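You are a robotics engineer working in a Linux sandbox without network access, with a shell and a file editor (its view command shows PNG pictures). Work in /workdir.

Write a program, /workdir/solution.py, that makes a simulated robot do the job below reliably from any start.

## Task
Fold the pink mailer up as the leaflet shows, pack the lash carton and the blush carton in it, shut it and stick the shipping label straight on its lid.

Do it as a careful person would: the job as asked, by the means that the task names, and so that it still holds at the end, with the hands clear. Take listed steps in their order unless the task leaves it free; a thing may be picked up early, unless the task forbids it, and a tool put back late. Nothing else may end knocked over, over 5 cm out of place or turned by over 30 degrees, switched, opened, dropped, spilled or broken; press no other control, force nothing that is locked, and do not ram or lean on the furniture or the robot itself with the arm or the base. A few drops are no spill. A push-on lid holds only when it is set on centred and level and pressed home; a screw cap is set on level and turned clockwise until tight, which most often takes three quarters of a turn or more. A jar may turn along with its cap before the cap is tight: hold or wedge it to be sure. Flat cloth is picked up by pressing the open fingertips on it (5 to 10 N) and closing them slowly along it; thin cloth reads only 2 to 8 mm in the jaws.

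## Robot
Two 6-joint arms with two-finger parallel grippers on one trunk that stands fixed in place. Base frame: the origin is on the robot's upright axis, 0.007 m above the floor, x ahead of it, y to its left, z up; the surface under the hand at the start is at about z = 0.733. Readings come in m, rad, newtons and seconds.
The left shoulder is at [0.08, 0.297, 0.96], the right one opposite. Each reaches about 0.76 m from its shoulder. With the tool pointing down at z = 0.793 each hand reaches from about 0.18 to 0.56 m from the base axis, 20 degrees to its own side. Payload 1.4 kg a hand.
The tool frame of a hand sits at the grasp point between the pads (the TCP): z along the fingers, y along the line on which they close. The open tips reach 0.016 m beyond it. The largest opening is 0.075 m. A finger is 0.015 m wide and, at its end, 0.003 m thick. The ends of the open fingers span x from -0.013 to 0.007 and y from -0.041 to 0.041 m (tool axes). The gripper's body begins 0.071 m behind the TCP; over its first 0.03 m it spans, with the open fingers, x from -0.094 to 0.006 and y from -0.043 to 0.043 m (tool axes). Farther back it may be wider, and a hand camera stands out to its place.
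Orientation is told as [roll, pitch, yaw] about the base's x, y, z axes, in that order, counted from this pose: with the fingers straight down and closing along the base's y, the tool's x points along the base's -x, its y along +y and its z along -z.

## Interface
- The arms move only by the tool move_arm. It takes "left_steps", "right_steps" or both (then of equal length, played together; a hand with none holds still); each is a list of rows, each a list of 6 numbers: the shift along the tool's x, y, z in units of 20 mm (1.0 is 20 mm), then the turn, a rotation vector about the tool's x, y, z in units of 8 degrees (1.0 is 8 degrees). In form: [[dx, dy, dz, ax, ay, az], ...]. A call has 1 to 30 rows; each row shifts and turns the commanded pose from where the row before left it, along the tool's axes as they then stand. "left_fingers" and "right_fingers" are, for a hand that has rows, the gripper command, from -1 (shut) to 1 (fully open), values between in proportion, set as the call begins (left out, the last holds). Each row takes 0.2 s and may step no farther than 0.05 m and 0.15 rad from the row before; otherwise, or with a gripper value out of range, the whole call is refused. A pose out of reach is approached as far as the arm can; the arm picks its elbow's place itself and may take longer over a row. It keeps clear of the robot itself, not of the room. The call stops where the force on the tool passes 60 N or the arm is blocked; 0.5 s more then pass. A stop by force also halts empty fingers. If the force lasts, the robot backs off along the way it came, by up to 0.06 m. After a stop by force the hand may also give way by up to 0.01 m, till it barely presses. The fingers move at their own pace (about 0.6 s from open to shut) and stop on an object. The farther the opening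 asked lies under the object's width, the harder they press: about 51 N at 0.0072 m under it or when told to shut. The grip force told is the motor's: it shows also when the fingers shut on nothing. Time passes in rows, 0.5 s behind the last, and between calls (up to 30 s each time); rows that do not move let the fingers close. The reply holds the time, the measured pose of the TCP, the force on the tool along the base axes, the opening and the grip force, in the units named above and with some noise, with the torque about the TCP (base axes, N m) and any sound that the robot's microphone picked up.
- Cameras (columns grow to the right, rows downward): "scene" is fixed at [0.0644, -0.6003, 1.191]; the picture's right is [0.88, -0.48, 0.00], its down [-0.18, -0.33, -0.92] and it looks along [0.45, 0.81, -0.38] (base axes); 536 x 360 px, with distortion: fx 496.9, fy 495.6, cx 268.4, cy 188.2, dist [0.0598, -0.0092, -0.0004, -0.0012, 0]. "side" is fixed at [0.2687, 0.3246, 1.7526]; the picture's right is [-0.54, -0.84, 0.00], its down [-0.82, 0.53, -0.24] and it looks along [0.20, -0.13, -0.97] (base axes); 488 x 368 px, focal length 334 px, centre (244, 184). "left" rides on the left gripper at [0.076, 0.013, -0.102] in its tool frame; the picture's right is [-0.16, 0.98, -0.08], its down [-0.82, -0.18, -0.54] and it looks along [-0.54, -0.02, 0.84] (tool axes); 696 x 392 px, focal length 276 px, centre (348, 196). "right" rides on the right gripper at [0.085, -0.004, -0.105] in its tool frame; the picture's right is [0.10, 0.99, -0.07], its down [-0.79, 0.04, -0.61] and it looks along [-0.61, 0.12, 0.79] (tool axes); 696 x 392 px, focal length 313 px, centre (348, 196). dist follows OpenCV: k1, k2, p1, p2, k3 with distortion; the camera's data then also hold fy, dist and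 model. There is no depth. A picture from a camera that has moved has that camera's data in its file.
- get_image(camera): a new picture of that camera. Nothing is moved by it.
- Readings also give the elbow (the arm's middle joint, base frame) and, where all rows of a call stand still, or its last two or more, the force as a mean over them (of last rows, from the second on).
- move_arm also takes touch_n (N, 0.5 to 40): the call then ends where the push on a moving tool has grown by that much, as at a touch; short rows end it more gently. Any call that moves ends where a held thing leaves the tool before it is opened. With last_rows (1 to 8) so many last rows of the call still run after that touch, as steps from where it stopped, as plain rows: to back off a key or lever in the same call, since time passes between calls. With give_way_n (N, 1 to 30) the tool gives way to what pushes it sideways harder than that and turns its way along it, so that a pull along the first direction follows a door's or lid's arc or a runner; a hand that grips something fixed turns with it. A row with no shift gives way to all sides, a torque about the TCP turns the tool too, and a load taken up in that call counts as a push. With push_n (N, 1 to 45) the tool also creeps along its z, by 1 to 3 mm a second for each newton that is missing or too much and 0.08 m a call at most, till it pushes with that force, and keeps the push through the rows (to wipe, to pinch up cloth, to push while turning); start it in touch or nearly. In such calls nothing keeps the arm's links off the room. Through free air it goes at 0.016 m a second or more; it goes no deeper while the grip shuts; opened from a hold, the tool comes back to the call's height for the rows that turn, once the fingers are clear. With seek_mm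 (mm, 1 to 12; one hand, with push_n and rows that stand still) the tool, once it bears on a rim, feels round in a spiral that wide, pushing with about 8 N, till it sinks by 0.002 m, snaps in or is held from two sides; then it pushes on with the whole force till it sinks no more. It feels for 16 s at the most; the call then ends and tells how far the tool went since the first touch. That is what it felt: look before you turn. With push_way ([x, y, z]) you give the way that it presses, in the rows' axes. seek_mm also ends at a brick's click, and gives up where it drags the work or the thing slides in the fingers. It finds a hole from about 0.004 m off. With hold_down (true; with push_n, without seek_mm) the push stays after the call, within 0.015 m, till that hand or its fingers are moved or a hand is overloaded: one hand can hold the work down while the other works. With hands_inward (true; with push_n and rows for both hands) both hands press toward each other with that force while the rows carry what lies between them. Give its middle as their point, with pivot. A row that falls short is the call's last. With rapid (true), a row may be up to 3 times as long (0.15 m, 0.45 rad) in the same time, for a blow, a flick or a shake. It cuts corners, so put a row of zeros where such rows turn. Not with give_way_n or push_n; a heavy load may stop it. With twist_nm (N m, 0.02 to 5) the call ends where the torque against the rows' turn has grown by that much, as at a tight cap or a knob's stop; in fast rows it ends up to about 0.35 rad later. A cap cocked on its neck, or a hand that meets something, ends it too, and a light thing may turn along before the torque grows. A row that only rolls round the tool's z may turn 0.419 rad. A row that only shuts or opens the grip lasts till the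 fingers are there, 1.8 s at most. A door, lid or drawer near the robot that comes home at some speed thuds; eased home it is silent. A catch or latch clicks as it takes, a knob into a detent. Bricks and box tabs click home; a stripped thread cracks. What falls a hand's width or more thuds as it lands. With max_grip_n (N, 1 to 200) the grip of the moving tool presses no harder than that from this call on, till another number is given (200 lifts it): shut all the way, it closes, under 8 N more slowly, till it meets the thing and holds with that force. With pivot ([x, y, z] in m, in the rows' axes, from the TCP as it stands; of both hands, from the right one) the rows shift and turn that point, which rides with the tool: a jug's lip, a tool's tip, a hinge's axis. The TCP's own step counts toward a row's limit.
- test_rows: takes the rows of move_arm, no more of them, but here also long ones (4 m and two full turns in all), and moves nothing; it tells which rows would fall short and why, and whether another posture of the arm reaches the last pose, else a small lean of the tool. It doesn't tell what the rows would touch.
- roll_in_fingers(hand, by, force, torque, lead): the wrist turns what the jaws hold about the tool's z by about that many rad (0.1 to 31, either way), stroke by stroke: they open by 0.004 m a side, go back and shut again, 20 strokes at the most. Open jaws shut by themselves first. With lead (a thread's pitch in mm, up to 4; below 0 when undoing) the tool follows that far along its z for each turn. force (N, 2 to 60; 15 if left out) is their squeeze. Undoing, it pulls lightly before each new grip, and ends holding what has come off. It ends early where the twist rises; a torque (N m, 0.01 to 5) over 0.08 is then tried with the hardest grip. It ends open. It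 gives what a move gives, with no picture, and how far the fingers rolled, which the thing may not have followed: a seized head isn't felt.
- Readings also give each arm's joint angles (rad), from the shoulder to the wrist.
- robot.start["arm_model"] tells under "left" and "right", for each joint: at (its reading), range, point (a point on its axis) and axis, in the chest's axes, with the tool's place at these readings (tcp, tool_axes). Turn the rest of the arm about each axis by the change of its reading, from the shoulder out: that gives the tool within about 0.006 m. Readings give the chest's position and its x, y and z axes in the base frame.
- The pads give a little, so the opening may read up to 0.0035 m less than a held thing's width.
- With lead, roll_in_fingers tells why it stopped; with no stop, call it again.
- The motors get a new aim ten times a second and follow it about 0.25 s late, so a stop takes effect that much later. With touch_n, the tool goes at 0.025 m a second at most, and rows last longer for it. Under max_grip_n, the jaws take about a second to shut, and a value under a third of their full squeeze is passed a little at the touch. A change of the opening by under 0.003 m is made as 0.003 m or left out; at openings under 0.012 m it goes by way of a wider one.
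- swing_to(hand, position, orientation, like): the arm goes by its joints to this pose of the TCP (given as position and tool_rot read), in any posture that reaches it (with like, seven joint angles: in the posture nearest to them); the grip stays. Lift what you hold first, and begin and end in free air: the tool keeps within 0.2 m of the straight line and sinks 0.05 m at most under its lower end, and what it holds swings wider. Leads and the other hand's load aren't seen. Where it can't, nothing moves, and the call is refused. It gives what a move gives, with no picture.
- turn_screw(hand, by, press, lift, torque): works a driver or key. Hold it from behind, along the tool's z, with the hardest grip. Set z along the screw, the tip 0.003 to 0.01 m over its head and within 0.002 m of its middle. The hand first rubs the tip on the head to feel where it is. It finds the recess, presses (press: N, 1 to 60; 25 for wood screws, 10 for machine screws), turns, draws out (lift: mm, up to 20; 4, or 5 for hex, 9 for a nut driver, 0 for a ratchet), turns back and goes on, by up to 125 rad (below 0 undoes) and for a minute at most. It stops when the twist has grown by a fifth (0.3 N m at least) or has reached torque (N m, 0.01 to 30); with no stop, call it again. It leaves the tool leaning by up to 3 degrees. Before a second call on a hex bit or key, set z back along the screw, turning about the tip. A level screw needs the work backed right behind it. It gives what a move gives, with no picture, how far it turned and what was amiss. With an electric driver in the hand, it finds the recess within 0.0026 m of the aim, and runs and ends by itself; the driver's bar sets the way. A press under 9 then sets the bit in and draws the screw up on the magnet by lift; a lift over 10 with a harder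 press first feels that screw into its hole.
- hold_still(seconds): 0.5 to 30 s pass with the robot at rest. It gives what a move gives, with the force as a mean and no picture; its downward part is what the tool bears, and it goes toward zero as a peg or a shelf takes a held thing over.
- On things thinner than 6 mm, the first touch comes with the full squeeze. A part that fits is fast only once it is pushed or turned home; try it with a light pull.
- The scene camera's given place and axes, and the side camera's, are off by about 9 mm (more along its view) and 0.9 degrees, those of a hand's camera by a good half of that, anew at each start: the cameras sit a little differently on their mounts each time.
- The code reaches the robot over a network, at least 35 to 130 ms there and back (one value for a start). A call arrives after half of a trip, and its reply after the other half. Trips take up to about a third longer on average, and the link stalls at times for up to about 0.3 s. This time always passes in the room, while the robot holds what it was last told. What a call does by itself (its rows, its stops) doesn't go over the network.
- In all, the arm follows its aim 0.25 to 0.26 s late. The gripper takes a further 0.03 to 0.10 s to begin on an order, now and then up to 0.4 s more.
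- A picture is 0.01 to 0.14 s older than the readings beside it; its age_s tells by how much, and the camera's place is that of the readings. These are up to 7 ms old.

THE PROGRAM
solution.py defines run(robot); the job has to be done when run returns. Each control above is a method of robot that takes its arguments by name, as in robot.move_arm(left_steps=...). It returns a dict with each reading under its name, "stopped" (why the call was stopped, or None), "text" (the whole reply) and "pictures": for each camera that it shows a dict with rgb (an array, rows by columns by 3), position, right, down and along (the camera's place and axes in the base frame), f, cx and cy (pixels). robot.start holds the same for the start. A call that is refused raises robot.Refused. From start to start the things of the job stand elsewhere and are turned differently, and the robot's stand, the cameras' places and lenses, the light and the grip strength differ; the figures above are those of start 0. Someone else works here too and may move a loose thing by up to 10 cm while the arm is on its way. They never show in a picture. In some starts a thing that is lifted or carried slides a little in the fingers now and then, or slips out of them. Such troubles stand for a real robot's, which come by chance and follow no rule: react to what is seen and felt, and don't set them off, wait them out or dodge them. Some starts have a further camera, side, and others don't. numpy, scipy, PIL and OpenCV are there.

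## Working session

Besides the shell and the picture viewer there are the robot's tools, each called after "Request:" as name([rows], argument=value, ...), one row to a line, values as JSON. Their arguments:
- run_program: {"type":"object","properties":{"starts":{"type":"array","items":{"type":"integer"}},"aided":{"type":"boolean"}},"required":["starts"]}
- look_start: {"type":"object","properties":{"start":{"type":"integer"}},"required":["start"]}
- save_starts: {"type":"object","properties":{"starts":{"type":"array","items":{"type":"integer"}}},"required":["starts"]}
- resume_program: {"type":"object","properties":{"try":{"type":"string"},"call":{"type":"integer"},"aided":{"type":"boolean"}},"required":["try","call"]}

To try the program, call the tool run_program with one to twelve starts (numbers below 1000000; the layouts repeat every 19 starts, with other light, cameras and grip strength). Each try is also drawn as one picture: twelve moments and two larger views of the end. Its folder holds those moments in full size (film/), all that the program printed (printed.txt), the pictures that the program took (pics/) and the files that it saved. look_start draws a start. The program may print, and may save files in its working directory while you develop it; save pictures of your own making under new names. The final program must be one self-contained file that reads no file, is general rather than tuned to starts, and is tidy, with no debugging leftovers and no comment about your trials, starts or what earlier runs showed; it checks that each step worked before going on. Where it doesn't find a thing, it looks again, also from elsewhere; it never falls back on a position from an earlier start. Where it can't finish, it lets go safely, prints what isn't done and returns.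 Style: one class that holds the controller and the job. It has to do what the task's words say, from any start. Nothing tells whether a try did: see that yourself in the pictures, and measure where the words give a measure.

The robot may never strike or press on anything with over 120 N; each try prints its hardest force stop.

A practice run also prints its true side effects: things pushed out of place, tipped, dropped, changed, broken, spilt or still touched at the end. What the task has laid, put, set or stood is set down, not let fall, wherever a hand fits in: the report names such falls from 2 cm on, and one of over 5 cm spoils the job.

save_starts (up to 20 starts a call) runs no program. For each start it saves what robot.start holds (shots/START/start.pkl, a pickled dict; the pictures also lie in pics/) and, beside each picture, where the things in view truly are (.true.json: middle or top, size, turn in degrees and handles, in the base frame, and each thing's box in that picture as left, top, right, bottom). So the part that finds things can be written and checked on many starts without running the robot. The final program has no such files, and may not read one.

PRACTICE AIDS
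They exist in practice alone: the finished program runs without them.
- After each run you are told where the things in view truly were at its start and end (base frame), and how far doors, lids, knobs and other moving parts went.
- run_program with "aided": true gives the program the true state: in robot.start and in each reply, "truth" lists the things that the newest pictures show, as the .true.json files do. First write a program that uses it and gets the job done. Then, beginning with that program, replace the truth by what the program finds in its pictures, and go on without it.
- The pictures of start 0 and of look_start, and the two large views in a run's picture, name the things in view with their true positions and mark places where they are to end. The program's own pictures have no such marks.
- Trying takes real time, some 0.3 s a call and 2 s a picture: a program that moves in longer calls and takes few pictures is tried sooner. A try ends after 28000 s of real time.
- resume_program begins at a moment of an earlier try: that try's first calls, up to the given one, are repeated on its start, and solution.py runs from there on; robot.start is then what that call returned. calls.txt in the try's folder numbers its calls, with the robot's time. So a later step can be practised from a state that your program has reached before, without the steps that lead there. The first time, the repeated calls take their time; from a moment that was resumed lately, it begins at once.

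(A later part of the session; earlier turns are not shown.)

```bash
cd /workdir && python3 - <<'E'
s=open('src/e_fold.py').read()
s=s.replace("((48, 39, 5), (38, 26, 5), (30, 18, 3), (22, 17, 0))","((48, 39, 5), (38, 26, 5), (29, 17, 1))")
a=s.index("        for press in (10, 20, 28):"); b=s.index("    def leave_side")
s=s[:a]+'''        self.move(fingers={hand: 0}, squeeze=7, **{hand: [astride(14, 10, press, 2, 0.7) for press in (14, 14, 14, 0)]}); status(self, "pressed", hand)

'''+s[b:]+'''
    def press_ridges(self, *hands):
        """Presses the tabs of rolled sides home."""
        point = lambda hand, z, press=0: self.near(hand, (-93, 0, z), slant(24, 0), (-1, 0, 0), (0, 0, -press))
        self.move(fingers={hand: 30 for hand in hands}, **{hand: [point(hand, 100), point(hand, 74)] for hand in hands})
        self.settle(*hands)
        for press in (6, 15, 25):
            self.move(**{hand: [point(hand, 66, press)] * 2 for hand in hands}); status(self, press, *hands)
        self.move(**{hand: [point(hand, 68), point(hand, 100)] for hand in hands}); status(self, "off")
'''
open('src/e_fold.py','w').write(s)
open('src/f_lid.py','w').write('''
    # ---------------------------------------------------------------- the lid

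    def hold_front_wall(self, hand):
        point = lambda **k: self.on_front_wall(hand, 90, x=-42, lean=36, **k)
        self.move(fingers={hand: 30}, speed=200, **{hand: [point(lift=70, draw=0), point()]})
        self.grip(hand)
        self.move(**{hand: [point(push=(0, 0, -12.5))]}); status(self, "hold", hand)

    def leave_front_wall(self, hand):
        self.let_go(hand, (0, 0, 75), 30)

    def fold_wing(self, hand):
        keys = ((52, 5, -110), (52, 7, -105), (45, 32, -160), (45, 35, -180))

        def point(angle, push=0, gap=3, radius=38, up=0):
            lean, heading, camera = (np.interp(angle, (0, 55, 110, 155), values) for values in zip(*keys))
            frame = folded({"back": 90, "lid": self.angles["lid"] + 2 * push * np.cos(angle * DEG), "left wing": angle})["left wing"]
            return self.near(hand, carry(frame, (-87.2 - radius, 169 + up, -gap)), slant(lean, heading), slant(90, camera), frame[:3, :3] @ [push / 5, 0, push])
        self.move(fingers={hand: 0}, speed=200, **{hand: [point(0, 0, -50, 85), point(0, 0, 18, 75), point(0, 0, 16)]}); status(self, "at", hand)
        self.move(speed=100, **{hand: [point(a, 4.2) for a in (15, 40, 65, 90)]}); status(self, 90, hand)
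        self.move(speed=100, **{hand: [point(115, 4.2), point(135, 4.5), point(150, 6.5)]}); status(self, 150, hand); snap(self, "t")
        self.note(self.robot.hold_still(seconds=5)); status(self, "held", hand)
        self.move(**{hand: [point(130, 2), point(105), point(80, 0, 12), point(80, 0, 50)]}); status(self, "off", hand)

    def fold_tuck(self, hand):
        def point(angle, lid, back=0):
            along = slant(90, -65)
            return self.near(hand, (-55, 258, CARD / 2) - back * along, along, (-1, 0, 0), on=folded({"back": 90, "lid": lid, "tuck": angle})["tuck"])
        lid = self.angles["lid"]
        self.move(fingers={hand: 36}, speed=200, **{hand: [self.near(hand, (-170, 10, 220), slant(35, 10), (-1, 0, 0)), self.near(hand, (-115, 56 - 2.7 * lid, 215), slant(30, 0), (-1, 0, 0)), point(0, lid)]}); status(self, "at", hand)
        self.grip(hand)
        self.move(**{hand: [point(a, -5) for a in (20, 45, 70, 92)]}); status(self, 90, hand); snap(self, "l")
        self.move(**{hand: [point(70, -3), point(45, 0)]}); status(self, 45, hand)
        self.move(fingers={hand: 36}, **{hand: [point(45, 0, back) for back in (0, 0, 55)]}); status(self, "off", hand)

    def on_tuck(self, hand, lid, tuck, moments=(0, 0), gap=2):
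        """The path point at which a fingertip on the tuck bends the lid's and the tuck's creases with these moments."""
        frames = folded({"back": 90, "lid": lid, "tuck": tuck})
        place = carry(frames["tuck"], (0, 267, -gap))
        levers = place - carry(frames["lid"], [(0, 119.4, CARD / 2), (0, 229.2, CARD / 2)])
        push = np.linalg.solve(levers[:, :0:-1] * [-1, 1], moments)
        return self.near(hand, place, slant(np.interp(lid + tuck, (50, 165), (10, 55)), 90) + [0.4, 0, 0], (-1, 0, 0), (0, *push))

    def shut_lid(self, hand):
        other, point = OTHER[hand], lambda *a, **k: self.on_tuck(hand, *a, **k)
        behind = lambda y, z, push=0, x=0: self.near(other, (x, y, z), slant(40, -15), (-1, 0, 0), (0, -push, 0))
        lid, tuck = self.angles["lid"], self.angles["tuck"]
        self.move(fingers={hand: 0, other: 0}, speed=200, **{hand: [point(lid, tuck, gap=25)], other: [self.near(other, (-170, 20, 120), slant(35, 0), (-1, 0, 0))]}); status(self, "over", hand)
        self.move(speed=80, **{hand: [point(lid, tuck), point(5, 70, (130, 95)), point(13, 85, (280, 170))]}); status(self, 13, hand)
        self.move(speed=80, **{hand: [point(25, 76, (290, 130)), point(44, 68, (290, 105))]}); status(self, 44, hand)
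        self.move(**{other: [behind(85, 100, 0, -130), behind(80, 55), behind(62, 45)]}); status(self, "behind", other); snap(self, "l")
        for stage in ((46, 85, (280, 210)), (48, 100, (280, 270)), (52, 114, (280, 280)), (62, 113, (280, 270)), (69, 109, (380, 240))):
            goal = point(*stage)
            self.move(speed=60, **{hand: [goal], other: [behind(62, 45, 0.8 * goal[1][0] @ self.box[:3, 1])]}); status(self, stage[0], hand, other)
        snap(self, "l")
        top = lambda y, z, press=0: self.near(hand, (0, y, z), slant(30, 90) + [0.4, 0, 0], (-1, 0, 0), (0, 0, -press))
        self.move(**{hand: [point(69, 104, gap=20), top(-70, 125), top(-38, 115)], other: [behind(62, 45)]}); status(self, "free", hand)
        self.move(speed=60, **{hand: [top(-38, 85, 5), top(-42, 67, 8)]}); status(self, "shut", hand)
        self.note(self.robot.hold_still(seconds=7)); status(self, "held", hand)
        self.move(**{hand: [top(-42, 70), top(-50, 140)], other: [behind(75, 50), behind(80, 130)]}); status(self, "off", hand)
''')
s=open('dev/e10.py').read()
s+='''    yield 'ridges',lambda:j.press_ridges(*SIDE)
    yield 'rwing',lambda:(j.hold_front_wall('left'),j.fold_wing('right'),j.leave_front_wall('left'),j.let_go('left',(-90,0,0)))
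    yield 'lwing',lambda:(j.hold_front_wall('right'),j.fold_wing('left'))
    yield 'tuck',lambda:(j.fold_tuck('left'),j.leave_front_wall('right'))
    yield 'shut',lambda:j.shut_lid('left')
def make_tray(j):
    j.move(speed=250,**{h:[j.stand_by(h)] for h in SIDE}); r=j.robot.rep
    for i,k in enumerate(r.names):
        if k not in('lid','tuck') and 'wing' not in k: r.d.qpos[r.q[i]]=np.pi/2; r.relax[i]=9
    r.play(.3); j.note(j.robot.hold_still(seconds=.5)); relocate(j); keep(j,'tray')
'''
open('dev/e10.py','w').write(s)
s=open('dev/chain.py').read().replace("    todo=list","    if j.robot.opt.get('tray'): make_tray(j); tag='tray'\n    todo=list"); open('dev/chain.py','w').write(s)
s=open('rep.py').read()
s=s.replace("                if s.relax[a1]>2: m.qpos_spring[s.q[[a1,a2]]]=90*D; m.jnt_stiffness[s.j[[a1,a2]]]=3; s.relax[[a1,a2]]=9\n","            lk=s.relax>2; m.qpos_spring[s.q[lk]]=90*D; m.jnt_stiffness[s.j[lk]]=3; s.relax[lk]=9; m.jnt_stiffness[s.j[:2][lk[:2]]]=10\n")
s=s.replace("if name in ('front',) or 'ear' in name or 'wing' in name","if name in ('front',) or 'ear' in name or 'wing' in name").replace("(.5+.09*s.relax)","(.5+.09*s.relax)")
open('rep.py','w').write(s)
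E
./m.sh n=9 tray=1 x=438 y=6 yaw=-90 | ./f.sh ".*" | sed 's/ bw=[89]. fw=[89].//' | grep -v seen
```

```text
   ! 4 5.0 ['heard: click, click']
[8 8.0] 6 l[-140 -3 46] F[-17 2 8] w29.9 r[140 -2 46] F[17 1 8] w29.9 box[-0 28 48] 0 tilt59 llw=-11 l=69 rlw=-11 tf=78 | L.slider>tuck:24 R.slider>
[9 9.1] 15 l[-140 -5 45] F[-18 -0 17] w29.8 r[140 -4 45] F[18 -1 17] w29.7 box[-0 28 47] 0 tilt58 llw=-11 l=69 rlw=-11 tf=79 | L.slider>tuck:17 R.sl
[10 10.2] 25 l[-120 -46  3] F[-3 3 10] w30.0 r[125 -41 2] F[ 4 2 11] w30.0 box[ 13 108 0] -5 l=43 tf=48 | L.slider>tuck:18 R.slider>tuck:17 L.fin>le
[11 12.1] off box[ 13 109 0] -5 l=42 tf=47 | L.tip>table:10 R.tip>table:36 R.slider>tuck:0
[15 15.6] hold l[-23 -80 3] F[ 0 1 10] w0.0 box[35 51 0] -6 l=44 tf=48 | L.fin>tuck:1 GHOST:7 L.fin>R.slider:5 L.fin>R.fin:9 L.tip>table:10
[16 19.1] at r[103 25 105] F[1 6 2] w0.0 box[32 73 0] 7 l=44 tf=48 | L.tip>table:10 R.fin>tuck:1 R.fin>right_wing:1
[17 21.6] 90 r[ 47 -29 74] F[-0 5 -0] w0.0 box[-16 65 0] -3 l=46 tf=45 | L.tip>table:10 R.fin>right_wing:4 R.slider>right_wing:3
[18 24.1] 150 r[ 23 22 119] F[ 1 -0 -1] w0.0 box[-44 65 0] -14 l=42 tf=45 | L.tip>table:10 R.fin>tuck:0 R.fing>tuck:0
[19 29.1] held r[ 20 23 123] F[ 0 0 -0] w0.0 box[-47 65 0] -15 l=42 tf=45 | L.tip>table:10
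[20 32.4] off r[122 -13 70] F[-1 -4 -0] w0.0 box[-47 65 0] -15 l=42 tf=44 | L.tip>table:10
[26 40.1] hold r[ 29 -74 19] F[ 3 0 15] w0.0 box[-92 1 0] -6 l=45 tf=45 | GHOST:7 R.fin>tuck:7 L.fin>R.slider:7 R.slider>right_wi
command:375 <move:403 <fold_wing:844 <<lambda>:1003 <experiment:1017 RuntimeError("the left hand can't reach [644. 193. 811.]")
took 3 s
```

```bash
cd /workdir && python3 - <<'E'
s=open('src/e_fold.py').read()
s=s.replace("[point(hand, 100), point(hand, 74)] for","[self.near(hand, (-150, -25, 115), slant(24, 0), (-1, 0, 0)), point(hand, 90), point(hand, 74)] for").replace("self.near(hand, (-93, 0, z), slant(24, 0), (-1, 0, 0), (0, 0, -press))\n        self.move(fingers={hand: 30 for","self.near(hand, (-93, -8, z), slant(24, 0), (-1, 0, 0), (0, 0, -press))\n        self.move(fingers={hand: 30 for")
open('src/e_fold.py','w').write(s)
E
./m.sh n=9 tray=1 x=438 y=6 yaw=-90 | ./f.sh ".*" | sed 's/ bw=[89]. fw=[89].//' | grep -v seen
```

```text
   ! 4 5.6 ['heard: click, click']
[7 7.9] 6 l[-94 -10 67] F[-1 1 9] w30.0 r[ 95 -10 67] F[1 1 9] w30.0  | 
[8 9.0] 15 l[-95 -10 67] F[-1 0 18] w30.0 r[ 95 -10 67] F[ 1 0 18] w30.0  | 
[9 10.1] 25 l[-95 -10 66] F[-1 0 28] w30.0 r[ 95 -10 66] F[ 1 0 28] w30.0  | 
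[10 12.0] off  | 
[14 15.3] hold l[-42 -58 25] F[-1 0 13] w2.6 box[ 2 -1 0] -1 | 
[15 18.8] at r[124 72 112] F[1 3 1] w0.0 box[ 3 -1 0] -1 | R.slider>tuck:1
[16 21.3] 90 r[103 29 107] F[ 6 6 -1] w0.0 box[ 2 -2 1] -0 tilt1 l=3 rlw=60 | L.j5>tuck:1
[17 23.8] 150 r[107 95 150] F[14 -0 5] w0.0 box[-1 -7 0] -1 l=5 rlw=31 tf=6 | R.fin>right_wing:6 R.fin>tuck:13 L.j5>tuck:8 R.fing
[18 28.8] held r[105 99 153] F[11 3 5] w0.0 box[-2 -7 0] -0 l=4 rlw=30 tf=5 | L.j5>tuck:5 R.slider>tuck:6 R.fin>tuck:8
[19 32.1] off r[141 24 110] F[-2 -5 -0] w0.0 box[ 1 -10 0] -1 rlw=31 | L.j5>tuck:8 R.slider>tuck:4 R.fin>tuck:12 R.fin>right_wing:2 R.fing>right_win
[25 40.0] hold r[ 60 -71 3] F[-0 1 7] w0.0 box[-128 -31  0] -38 rlw=31 | R.fin>tuck:0 R.fin>right_wing:8 R.slider>tuck:1 L.slider>tuck:0 R.tip>table
[26 43.3] at l[-124 72 108] F[-3 9 1] w0.0 box[-121 -12  0] -52 rlw=31 | R.tip>table:7 L.slider>tuck:1 L.fin>left_wing:0
[27 45.8] 90 l[-73 13 117] F[-1 5 0] w0.0 box[-111 -5  1] -60 tilt1 rlw=31 | R.tip>table:7 L.fin>left_wing:3 L.fin>tuck:0
[28 48.3] 150 l[-57 60 130] F[-2 -3 1] w0.0 box[-109 -3 10] -60 tilt10 rlw=30 | R.tip>table:20 L.fin>tuck:1 
[29 53.3] held l[-54 62 130] F[-0 -0 0] w0.0 box[-109 -3 12] -60 tilt12 rlw=30 | R.tip>table:10
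[30 56.6] off l[-141 25 110] F[ 2 -5 -0] w0.0 box[-110 -3  0] -61 rlw=30 | R.tip>table:8 L.fin>tuck:1
command:375 <move:403 <fold_tuck:855 <<lambda>:1004 <experiment:1017 RuntimeError("the left hand can't reach [574. 183. 940.]")
took 4 s
```

```bash
cd /workdir && ls && wc -l src/* dev/*.py && cat src/a_head.py src/b_core.py
```

```text
__pycache__
b.sh
build.sh
des.py
dev
dry.py
f.sh
feas.py
geo.py
kin_t.py
l.sh
last.sh
lib.py
m.sh
mont.py
opt.py
pics
rep.py
runs
shots
solution.py
src
st
start0
t1.py
t10.py
t11.py
t12.py
t13.py
t14.py
t15.py
t16.py
t17.py
t18.py
t19.py
t2.py
t20.py
t21.py
t22.py
t23.py
t24.py
t25.py
t26.py
t27.py
t3.py
t4.py
t5.py
t6.py
t7.py
t8.py
t9.py
tab.py
v
   307 src/a_head.py
   142 src/b_core.py
   147 src/c_calib.py
   228 src/e_fold.py
    61 src/f_lid.py
    58 dev/base0.py
     7 dev/chain.py
    91 dev/devlib.py
    15 dev/e1.py
    34 dev/e10.py
    30 dev/e11.py
    19 dev/e12.py
     6 dev/e13.py
    12 dev/e14.py
    21 dev/e15.py
     9 dev/e16.py
    20 dev/e2.py
    37 dev/e3.py
    29 dev/e4.py
    27 dev/e5.py
    17 dev/e6.py
    23 dev/e7.py
    27 dev/e8.py
    19 dev/e9.py
   201 dev/e_fold_old.py
   208 dev/e_fold_v2.py
    29 dev/kin.py
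     1 dev/none.py
    57 dev/vis0.py
     9 dev/x.py
  1891 total
"""Folds a roll-end mailer with two arms, packs two cartons in it, shuts it and labels it.

Lengths are in mm, forces in N and angles in rad unless a name or comment says degrees.
A pose is a 4x4 matrix. The mailer's frame lies on the table under the middle of its floor,
with x toward a side wall, y toward the lid and z up.
"""
import re

import cv2
import numpy as np
from scipy import ndimage
from scipy.optimize import least_squares
from scipy.spatial.transform import Rotation

DEG = np.pi / 180
SIDE = {"left": 1, "right": -1}
OTHER = {"left": "right", "right": "left"}

# The arm: each joint's axis, the link behind it, its range, its motor's stiffness in N mm / rad,
# and how far it gives, unseen by the motor, for each rad that the motor gives.
AXES = (2, 1, 1, 1, 0, 2)
LINKS = np.array([[20, 0, 0], [0, 0, 264], [245, 0, 60], [0, 0, -74], [0, 0, 0], [-44, 0, -166.3]])
LOW = np.array([-2.58, -1.536, -1.536, -3.107, -1.536, -2.059])
HIGH = np.array([2.58, 2.059, 1.483, -0.035, 1.536, 2.059])
STIFFNESS = np.array([80, 80, 80, 28, 11, 10.5]) * 1e3
GIVE = np.array([0.24, 0.11, 0.04, 0.12, 0.08, 0.1])
DOWN = np.diag([-1.0, 1.0, -1.0])
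TIP = np.array([0.0, 0.0, 16.0])
BASE = np.eye(4)
SLACK = np.zeros((2, 3))

# The arm's shape as rows of balls: the frame that carries a row, its first and last ball (x, y, z, radius), its count.
SHAPE = [(frame, np.linspace(first, last, count)) for frame, first, last, count in (
    (6, (0, 0, 10, 6), (-8, 0, -50, 16), 5), (6, (-12, 0, -4, 6), (-79, 0, -55, 10), 5),
    (6, (-85, -35, -67, 11), (-85, 35, -67, 11), 4), (6, (-5, -35, -67, 11), (-5, 35, -67, 11), 4),
    (6, (-45, -33, -67, 13), (-45, 33, -67, 13), 3), (6, (-44, 0, -100, 30), (-44, 0, -166, 33), 4),
    (6, (92, 0, -115, 20), (92, 0, -115, 20), 1), (6, (65, 0, -112, 8), (0, 0, -108, 8), 4),
    (3, (20, 0, -74, 34), (64, 0, -74, 36), 3), (3, (0, -20, 0, 33), (0, 20, 0, 33), 2),
    (2, (0, 0, 40, 45), (205, 0, 60, 35), 6))]

# Poses of the left hand for calibrating on the blank: x, y, height over the table, roll, pitch, yaw.
SURVEY = ((280, 170, 200, 0, 6, -20), (330, 200, 130, -30, 0, -10), (400, 230, 140, 0, -20, -80),
          (470, 230, 130, 15, 15, -105), (370, 230, 160, -5, 5, -65), (400, 150, 140, -20, -25, 10),
          (300, 160, 130, -10, 18, 25))

# The mailer's die cut.
CARD = 2.7
HALF_OUTLINE = np.array([
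    (12, -119.5), (95, -119.5), (95, -117.5), (123, -115.5), (147, -101.5), (147, -62.5), (144, -58),
    (161.3, -58), (161.3, -53.6), (168, -53.6), (229, -51.3), (229, -40), (231.5, -38), (231.5, -20),
    (229, -18), (229, 18), (231.5, 20), (231.5, 38), (229, 40), (229, 51.3), (168, 53.6), (161.3, 53.6),
    (161.3, 58), (144, 58), (147, 62.5), (147, 101.5), (123, 115.5), (95, 117.5), (91, 119.4), (87.2, 122),
    (98, 124.5), (110, 131.5), (121, 142.5), (131, 155), (140.3, 170), (140.3, 205), (87.2, 222.5),
    (87.2, 229.2), (82, 229.2), (82, 266), (80.5, 273.7), (76.1, 280.1), (69.7, 284.5), (62, 286)])
OUTLINE = np.r_[HALF_OUTLINE, HALF_OUTLINE[::-1] * [-1, 1], [(-9, -113), (-4, -109), (4, -109), (9, -113)]]

# Its panels: the one it hangs on, the way from there, how far out its crease lies, and its corners on the blank.
PANELS = {
    "floor": (None, (0, 0), 0, [(-98.2, -56.5), (98.2, -56.5), (98.2, 56.5), (-98.2, 56.5)]),
    "front": ("floor", (0, -1), 56.5, [(95, -56.5), (-95, -56.5), (-95, -119.4), (95, -119.4)]),
    "back": ("floor", (0, 1), 56.5, [(-95, 56.5), (95, 56.5), (95, 119.4), (-95, 119.4)]),
    "lid": ("back", (0, 1), 119.4, [(-87.2, 119.4), (87.2, 119.4), (87.2, 229.2), (-87.2, 229.2)]),
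    "tuck": ("lid", (0, 1), 229.2, [(-82, 229.2), (82, 229.2), (82, 270), (76, 281), (66, 286),
                                    (-66, 286), (-76, 281), (-82, 270)]),
    **{f"{side} {name}": (parent.format(side), (-sign, 0), crease, [(-sign * x, y) for x, y in corners])
       for side, sign in SIDE.items() for name, parent, crease, corners in (
           ("front ear", "front", 95, [(95, -59.5), (95, -117.5), (123, -115.5), (147, -101.5), (147, -62.5)]),
           ("back ear", "back", 95, [(95, 59.5), (95, 117.5), (123, 115.5), (147, 101.5), (147, 62.5)]),
           ("outer", "floor", 98.2, [(98.2, -58), (98.2, 58), (161.3, 58), (161.3, -58)]),
           ("top", "{} outer", 161.3, [(161.3, -53.6), (161.3, 53.6), (168, 53.6), (168, -53.6)]),
           ("inner", "{} top", 168, [(168, -53.6), (168, 53.6), (229, 51.3), (229, -51.3)]),
           ("wing", "lid", 87.2, [(87.2, 222.5), (87.2, 122), (98, 124.5), (110, 131.5), (121, 142.5),
                                  (131, 155), (140.3, 170), (140.3, 205)]))}}


def turn(axis, angle):
    """Rotation matrix about the x, y or z axis (0, 1, 2)."""
    c, s = np.cos(angle), np.sin(angle)
    i, j = (axis + 1) % 3, (axis + 2) % 3
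    rot = np.eye(3)
    rot[i, i], rot[i, j], rot[j, i], rot[j, j] = c, -s, s, c
    return rot


def from_rotvec(vec):
    return cv2.Rodrigues(np.array(vec, float))[0]


def to_rotvec(rot):
    return Rotation.from_matrix(rot).as_rotvec()


def pose(place=(0, 0, 0), rot=None):
    out = np.eye(4)
    out[:3, 3] = place
    if rot is not None:
        out[:3, :3] = rot
    return out


def nudge(six):
    """The small pose given by a shift and a rotation vector."""
    return pose(six[:3], from_rotvec(six[3:]))


def level_pose(x, y, z, yaw):
    return pose((x, y, z), turn(2, yaw))


def yaw_of(frame):
    return np.arctan2(frame[1, 0], frame[0, 0])


def invert(frame):
    return pose(-frame[:3, :3].T @ frame[:3, 3], frame[:3, :3].T)


def carry(frame, points):
    return np.asarray(points, float) @ frame[:3, :3].T + frame[:3, 3]


def between(a, b, share):
    spin = to_rotvec(a[:3, :3].T @ b[:3, :3])
    return pose(a[:3, 3] + share * (b[:3, 3] - a[:3, 3]), a[:3, :3] @ from_rotvec(share * spin))


def unit(vec):
    vec = np.asarray(vec, float)
    return vec / (np.linalg.norm(vec, axis=-1, keepdims=True) + 1e-12)


def wrap(angle, period=2 * np.pi):
    return (angle + period / 2) % period - period / 2


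def hand_rot(roll, pitch, yaw):
    """A hand's orientation from angles in degrees, counted from fingers down and closing along y."""
    return turn(2, yaw * DEG) @ turn(1, pitch * DEG) @ turn(0, roll * DEG) @ DOWN


def slant(lean, heading):
    """The direction that leans from straight down toward a heading, both in degrees."""
    return turn(2, heading * DEG) @ [np.sin(lean * DEG), 0, -np.cos(lean * DEG)]


def aimed(along, camera):
    """A hand's orientation from the way its fingers point and the side on which its camera stands."""
    along = unit(along)
    closing = unit(np.cross(along, camera))
    return np.array([np.cross(closing, along), closing, along]).T


def spot(frame, place, rot, push=(0, 0, 0), at=None):
    """A point of a path, given in a frame: the fingertips' pose, and their force and torque for a push at a point."""
    torque = np.zeros(3) if at is None else np.cross(np.subtract(at, place), push)
    return frame @ pose(place, rot), np.array([push, torque]) @ frame[:3, :3].T


def folded(angles):
    """For each panel, the pose that takes it from the flat blank to where the creases' angles (degrees) put it."""
    frames = {"floor": BASE}
    for name, (parent, way, crease, _) in PANELS.items():
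        if parent:
            rot = from_rotvec(np.array([way[1], -way[0], 0]) * angles.get(name, 0) * DEG)
            hinge = np.array([way[0] * crease, way[1] * crease, CARD / 2])
            frames[name] = frames[parent] @ pose(hinge - rot @ hinge, rot)
    return frames


def arm_frames(hand, joints):
    """The frames at the six joints, each turned by its joint, and then the tool's."""
    place, rot, frames = np.array([60.0, 300 * SIDE[hand], 960]), np.eye(3), []
    for axis, angle, link in zip(AXES, joints, LINKS):
        rot = rot @ turn(axis, angle)
        frames.append(pose(place, rot))
        place = place + rot @ link
    return frames + [pose(place, rot @ DOWN)]


def arm_joints(hand, tool):
    """The joint angles for a tool pose, and how far they are from their limits (below 0: out of reach)."""
    rot = tool[:3, :3] @ DOWN
    wrist = tool[:3, 3] - rot @ LINKS[5] - [60, 300 * SIDE[hand], 960]
    yaw = np.arctan2(wrist[1], wrist[0])
    rest = turn(2, -yaw) @ rot
    pitch = np.arctan2(rest[0, 2], rest[2, 2])
    out, up = np.hypot(wrist[0], wrist[1]) - 20 + 74 * np.sin(pitch), wrist[2] + 74 * np.cos(pitch)
    span, upper, fore = np.hypot(out, up), 264, np.hypot(245, 60)
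    shoulder = np.arctan2(out, up) - np.arccos(np.clip((upper**2 + span**2 - fore**2) / (2 * upper * span), -1, 1))
    elbow = np.arccos(np.clip((span**2 - upper**2 - fore**2) / (2 * upper * fore), -1, 1)) - np.arctan2(245, 60)
    joints = np.array([yaw, shoulder, elbow, pitch - shoulder - elbow,
                       -np.arcsin(np.clip(rest[1, 2], -1, 1)), np.arctan2(rest[1, 0], rest[1, 1])])
    return joints, min((joints - LOW).min(), (HIGH - joints).min(), (upper + fore - span) / 100)


def within_reach(hand, tip, joints):
    """The fingertip pose nearest to tip that the arm can take from these joint angles; it gives up orientation first."""
    if arm_joints(hand, tip @ pose(-TIP))[1] >= 0.07:
        return tip

    def misfit(x):
        gap = invert(tip) @ arm_frames(hand, x)[6] @ pose(TIP)
        return np.r_[gap[:3, 3], 30 * to_rotvec(gap[:3, :3])]

    low, high = np.r_[LOW[:2] + 0.07, -1.0, LOW[3:] + 0.07], HIGH - 0.07
    fit = least_squares(misfit, np.clip(joints, low + 0.01, high - 0.01), bounds=(low, high), max_nfev=20, ftol=1e-3)
    return arm_frames(hand, fit.x)[6] @ pose(TIP)


def arm_balls(frames):
    """Balls (x, y, z, radius) that fill the hand and the forearm."""
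    return np.concatenate([np.c_[carry(frames[index], row[:, :3]), row[:, 3]] for index, row in SHAPE])


def ball_gap(some, others):
    return (np.linalg.norm(some[:, None, :3] - others[:, :3], axis=2) - some[:, None, 3] - others[:, 3]).min()


def block_gap(balls, frame, half):
    """How far the nearest of the balls is from a block, given by its middle's frame and half its size."""
    beyond = np.abs(carry(invert(frame), balls[:, :3])) - half
    return (np.linalg.norm(np.maximum(beyond, 0), axis=1) + np.minimum(beyond.max(1), 0) - balls[:, 3]).min()


def body_gap(frames):
    """How far the hand is from where the robot's own guard stops it in front of the shoulders."""
    guard = np.c_[carry(frames[6], [(-32, 0, -67), (82, 0, -120), (-44, 0, -185)]), [93, 45, 45]]
    upper_arm = np.c_[np.linspace(frames[0][:3, 3] - [0, 0, 60], frames[2][:3, 3], 8), np.full(8, 30)]
    return min(block_gap(guard, pose((0, 0, 829)), (138, 440, 21)), ball_gap(guard[:2], upper_arm))


def joint_torques(frames, point, force, torque=None):
    """The torque about each joint of a force and a torque that act at a point of the hand."""
    places = np.array([f[:3, 3] for f in frames[:6]])
    axes = np.array([f[:3, axis] for f, axis in zip(frames, AXES)])
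    return np.cross(axes, point - places) @ force + (0 if torque is None else axes @ torque)


def true_tool(hand, joints, errors):
    """The tool's pose, given the joints' zero errors (6), the give of elbow and wrist (3) and a shift (3)."""
    frames = arm_frames(hand, joints)
    sag = joint_torques(frames, carry(frames[6], (-44, 0, -105)), np.array([0, 0, -0.011]))
    tool = arm_frames(hand, joints + errors[:6] + np.r_[0, 0, errors[6:9] * (sag[2:5] - [2.5, 0, 0]), 0])[6]
    tool[:3, 3] += errors[9:12]
    return tool


def camera_pose(picture):
    u, _, v = np.linalg.svd(np.array([picture["right"], picture["down"], picture["along"]]).T)
    return pose(1000 * np.asarray(picture["position"]), u @ v)


def project(view, points, eye=None):
    """Pixels (column, row) and depths of points in a view."""
    local = carry(invert(view["eye"] if eye is None else eye), points)
    depth = np.maximum(local[..., 2], 1)
    u, v = local[..., 0] / depth, local[..., 1] / depth
    if view.get("dist") is not None:
        k1, k2, p1, p2, k3 = view["dist"]
        r = np.minimum(u * u + v * v, 1)
        gain = 1 + r * (k1 + r * (k2 + r * k3))
        u, v = u * gain + 2 * p1 * u * v + p2 * (r + 2 * u * u), v * gain + p1 * (r + 2 * v * v) + 2 * p2 * u * v
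    pixels = np.stack([view["f"] * u + view["cx"] - 0.5, view.get("fy", view["f"]) * v + view["cy"] - 0.5], -1)
    return pixels, local[..., 2]


def in_view(view, pixels, depth, border=3):
    rows, cols = view["rgb"].shape[:2]
    return (depth > 15) & (pixels >= border).all(-1) & (pixels < [cols - 1 - border, rows - 1 - border]).all(-1)


def sample(image, pixels):
    """Interpolated values of an image at a 2-d array of pixels."""
    pixels = np.clip(pixels, -1e4, 1e4).astype(np.float32)
    return cv2.remap(image, pixels[..., 0], pixels[..., 1], cv2.INTER_LINEAR, borderMode=cv2.BORDER_REPLICATE)


def along_edges(corners, step, shortest=8):
    """Points spread along a closed polygon's longer edges, and the edges' directions there."""
    points, ways = [], []
    for a, b in zip(corners, np.roll(corners, -1, 0)):
        length = np.linalg.norm(b - a)
        if length >= shortest:
            count = max(1, int(length / step))
            points += [a + (b - a) * (i + 0.5) / count for i in range(count)]
            ways += [(b - a) / length] * count
    return np.array(points), np.array(ways)


def log_pink(rgb):
    """How pink each pixel is; neither brightness nor a colour cast changes the differences."""
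    return np.log(cv2.GaussianBlur(rgb.astype(np.float32), (0, 0), 0.7) + 12) @ np.float32([1, -2, 1])


def strongest_step(image, usable, pixels, normals, reach):
    """Where the image falls most steeply along each normal: offsets in pixels and heights of the steps."""
    offsets = np.arange(-reach - 3, reach + 3.01, 0.5)
    lines = pixels[:, None] + offsets[None, :, None] * normals[:, None]
    values, good = sample(image, lines), sample(usable.astype(np.float32), lines) > 0.5
    fall = 0.65 * (values[:, 4:-8] - values[:, 8:-4] + values[:, 5:-7] - values[:, 7:-5])
    index = np.arange(len(fall))
    best = (fall * (good[:, 12:] & good[:, :-12])).argmax(1).clip(1, fall.shape[1] - 2)
    before, peak, after = (fall[index, best + i] for i in (-1, 0, 1))
    fine = ((before - after) / (before + after - 2 * peak - 1e-9) / 4).clip(-0.5, 0.5)
    return offsets[6:-6][best] + fine, peak * (good[index, best] & good[index, best + 12])


class MailerJob:
    """The controller of both arms and the job that they do."""

    def __init__(self, robot):
        self.robot = robot
        self.reading = robot.start
        self.aim = {hand: self.read_tool(hand) for hand in SIDE}
        self.errors = {hand: np.zeros(12) for hand in SIDE}
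        self.trim = {hand: np.zeros(6) for hand in SIDE}
        self.goal = {hand: (self.aim[hand] @ pose(TIP), SLACK) for hand in SIDE}
        self.load = {hand: SLACK for hand in SIDE}
        pictures = robot.start["pictures"]
        self.mount = {hand: invert(self.aim[hand]) @ camera_pose(pictures[hand]) for hand in SIDE}
        self.fixed_eye = {name: camera_pose(pictures[name]) for name in pictures if name not in SIDE}
        self.table = 740.0
        self.box = None
        self.heard = []

    # ---------------------------------------------------------------- readings

    def read_tool(self, hand):
        rot = Rotation.from_euler("xyz", self.reading[hand + "_tool_rot"]).as_matrix() @ DOWN
        return pose(1000 * np.asarray(self.reading[hand + "_position"]), rot)

    def read_joints(self, hand):
        return arm_joints(hand, self.read_tool(hand))[0]

    def tool(self, hand):
        joints = self.read_joints(hand)
        if self.goal[hand][1].any():
            joints -= GIVE * (arm_joints(hand, self.aim[hand])[0] - self.trim[hand] - joints)
        return true_tool(hand, joints, self.errors[hand])

    def tip(self, hand):
        """The pose of the point midway between the fingertips."""
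        return self.tool(hand) @ pose(TIP)

    def opening(self, hand):
        return 1000 * self.reading[hand + "_gripper_width"]

    def force(self, hand):
        return np.asarray(self.reading[hand + "_wrist_force"], float)

    def look(self, camera):
        view = dict(self.robot.get_image(camera=camera)["pictures"][camera], name=camera)
        if camera in SIDE:
            view.update(joints=self.read_joints(camera), eye=self.tool(camera) @ self.mount[camera])
        else:
            view.update(eye=self.fixed_eye[camera])
        return view

    # ---------------------------------------------------------------- motion

    def motor_joints(self, hand, tip):
        """The joint readings at which the fingertips truly have this pose."""
        wanted = tip @ pose(-TIP)
        target = arm_joints(hand, wanted)[0]
        joints = target
        for _ in range(2):
            joints = joints + target - arm_joints(hand, true_tool(hand, joints, self.errors[hand]))[0]
        return joints

    def command(self, hand, tip, push):
        """The tool pose to ask for, so that the soft arm has its fingertips at tip while they push with push."""
        possible = within_reach(hand, tip, self.read_joints(hand))
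        gap = invert(tip) @ possible
        if np.linalg.norm(gap[:3, 3]) > 10 or np.linalg.norm(to_rotvec(gap[:3, :3])) > 0.5:
            raise RuntimeError(f"the {hand} hand can't reach {tip[:3, 3].round()}")
        bent(self, hand, gap)
        joints = self.motor_joints(hand, possible)
        joints += self.trim[hand] + joint_torques(arm_frames(hand, joints), tip[:3, 3], *push) * (1 + GIVE) / STIFFNESS
        return arm_frames(hand, np.clip(joints, LOW + 0.04, HIGH - 0.04))[6]

    def move(self, fingers=None, speed=150, squeeze=None, **paths):
        """Takes the hands together through lists of (fingertip pose, push), at most at speed in mm/s.

        A hand that has no list and holds the mailer down pushes back against the other.
        """
        self.load.update({hand: path[-1][1] for hand, path in paths.items()})
        for hand in set(SIDE) - set(paths):
            if self.load[hand][0, 2] < -12:
                paths[hand] = [(self.goal[hand][0], self.load[hand] - push * [[0.8, 0.8, 0], [0, 0, 0]])
                               for _, push in paths[OTHER[hand]]]
        stops = {hand: [] for hand in paths}
        for index in range(max(map(len, paths.values()))):
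            goals = {hand: path[min(index, len(path) - 1)] for hand, path in paths.items()}
            count = 1
            for hand, (tip, push) in goals.items():
                step = invert(self.goal[hand][0]) @ tip
                count = max(count, np.linalg.norm(step[:3, 3]) / (0.2 * speed),
                            np.linalg.norm(to_rotvec(step[:3, :3])) / 0.125,
                            np.linalg.norm(push[0] - self.goal[hand][1][0]) / 6)
            count = int(np.ceil(count))
            for hand, (tip, push) in goals.items():
                start, load = self.goal[hand]
                stops[hand] += [self.command(hand, between(start, tip, i / count), load + (push - load) * i / count)
                                for i in range(1, count + 1)]
                self.goal[hand] = (tip, push)
        options = {hand + "_fingers": width / 37.5 - 1 for hand, width in (fingers or {}).items()}
        self.send(stops, options if squeeze is None else dict(options, max_grip_n=squeeze))

    def send(self, stops, options):
        """Turns commanded tool poses into rows and plays them; a call that ends as the jaws' load gives way goes on."""
        rows, served = {hand: [] for hand in stops}, []
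        for index, aims in enumerate(zip(*stops.values())):
            steps = [invert(self.aim[hand]) @ aim for hand, aim in zip(stops, aims)]
            count = int(max(max(np.linalg.norm(s[:3, 3]) / 48, np.linalg.norm(to_rotvec(s[:3, :3])) / 0.147)
                            for s in steps)) + 1
            served += [index] * count
            for hand, aim, step in zip(stops, aims, steps):
                spin = to_rotvec(step[:3, :3]) / count
                rows[hand] += [np.r_[from_rotvec(-i * spin) @ step[:3, 3] / count / 20, spin / (8 * DEG)].tolist()
                               for i in range(count)]
                self.aim[hand] = aim
        for first in range(0, len(served), 30):
            self.note(self.robot.move_arm(**{h + "_steps": r[first:first + 30] for h, r in rows.items()}, **options))
            why = self.reading["stopped"] or ("out of reach" if "out of reach" in self.reading["text"] else None)
            if why:
                self.aim.update({hand: self.read_tool(hand) for hand in stops})
                slip = re.search(r"row (\d+).*left the tool", why)
                if slip:
                    index = served[first + int(slip[1]) - 1]
                    return self.send({hand: aims[index:] for hand, aims in stops.items()}, options)
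                for hand in stops:
                    self.goal[hand], self.trim[hand], self.load[hand] = (self.tip(hand), SLACK), np.zeros(6), SLACK
                raise RuntimeError(f"a move fell short ({why})")

    def note(self, reply):
        self.reading = reply
        self.heard += [line for line in reply["text"].splitlines() if "click" in line or "thud" in line]

    def settle(self, *hands, within=1.0):
        """In free air, corrects the commands for what friction and weight keep the hands from their goals."""
        for _ in range(3):
            off = [h for h in hands if np.linalg.norm(self.tip(h)[:3, 3] - self.goal[h][0][:3, 3]) > within]
            if not off:
                break
            for hand in off:
                miss = self.motor_joints(hand, self.goal[hand][0]) - self.read_joints(hand)
                self.trim[hand] = np.clip(self.trim[hand] + 0.8 * miss, -0.04, 0.04)
            self.move(**{hand: [self.goal[hand]] for hand in off})
```

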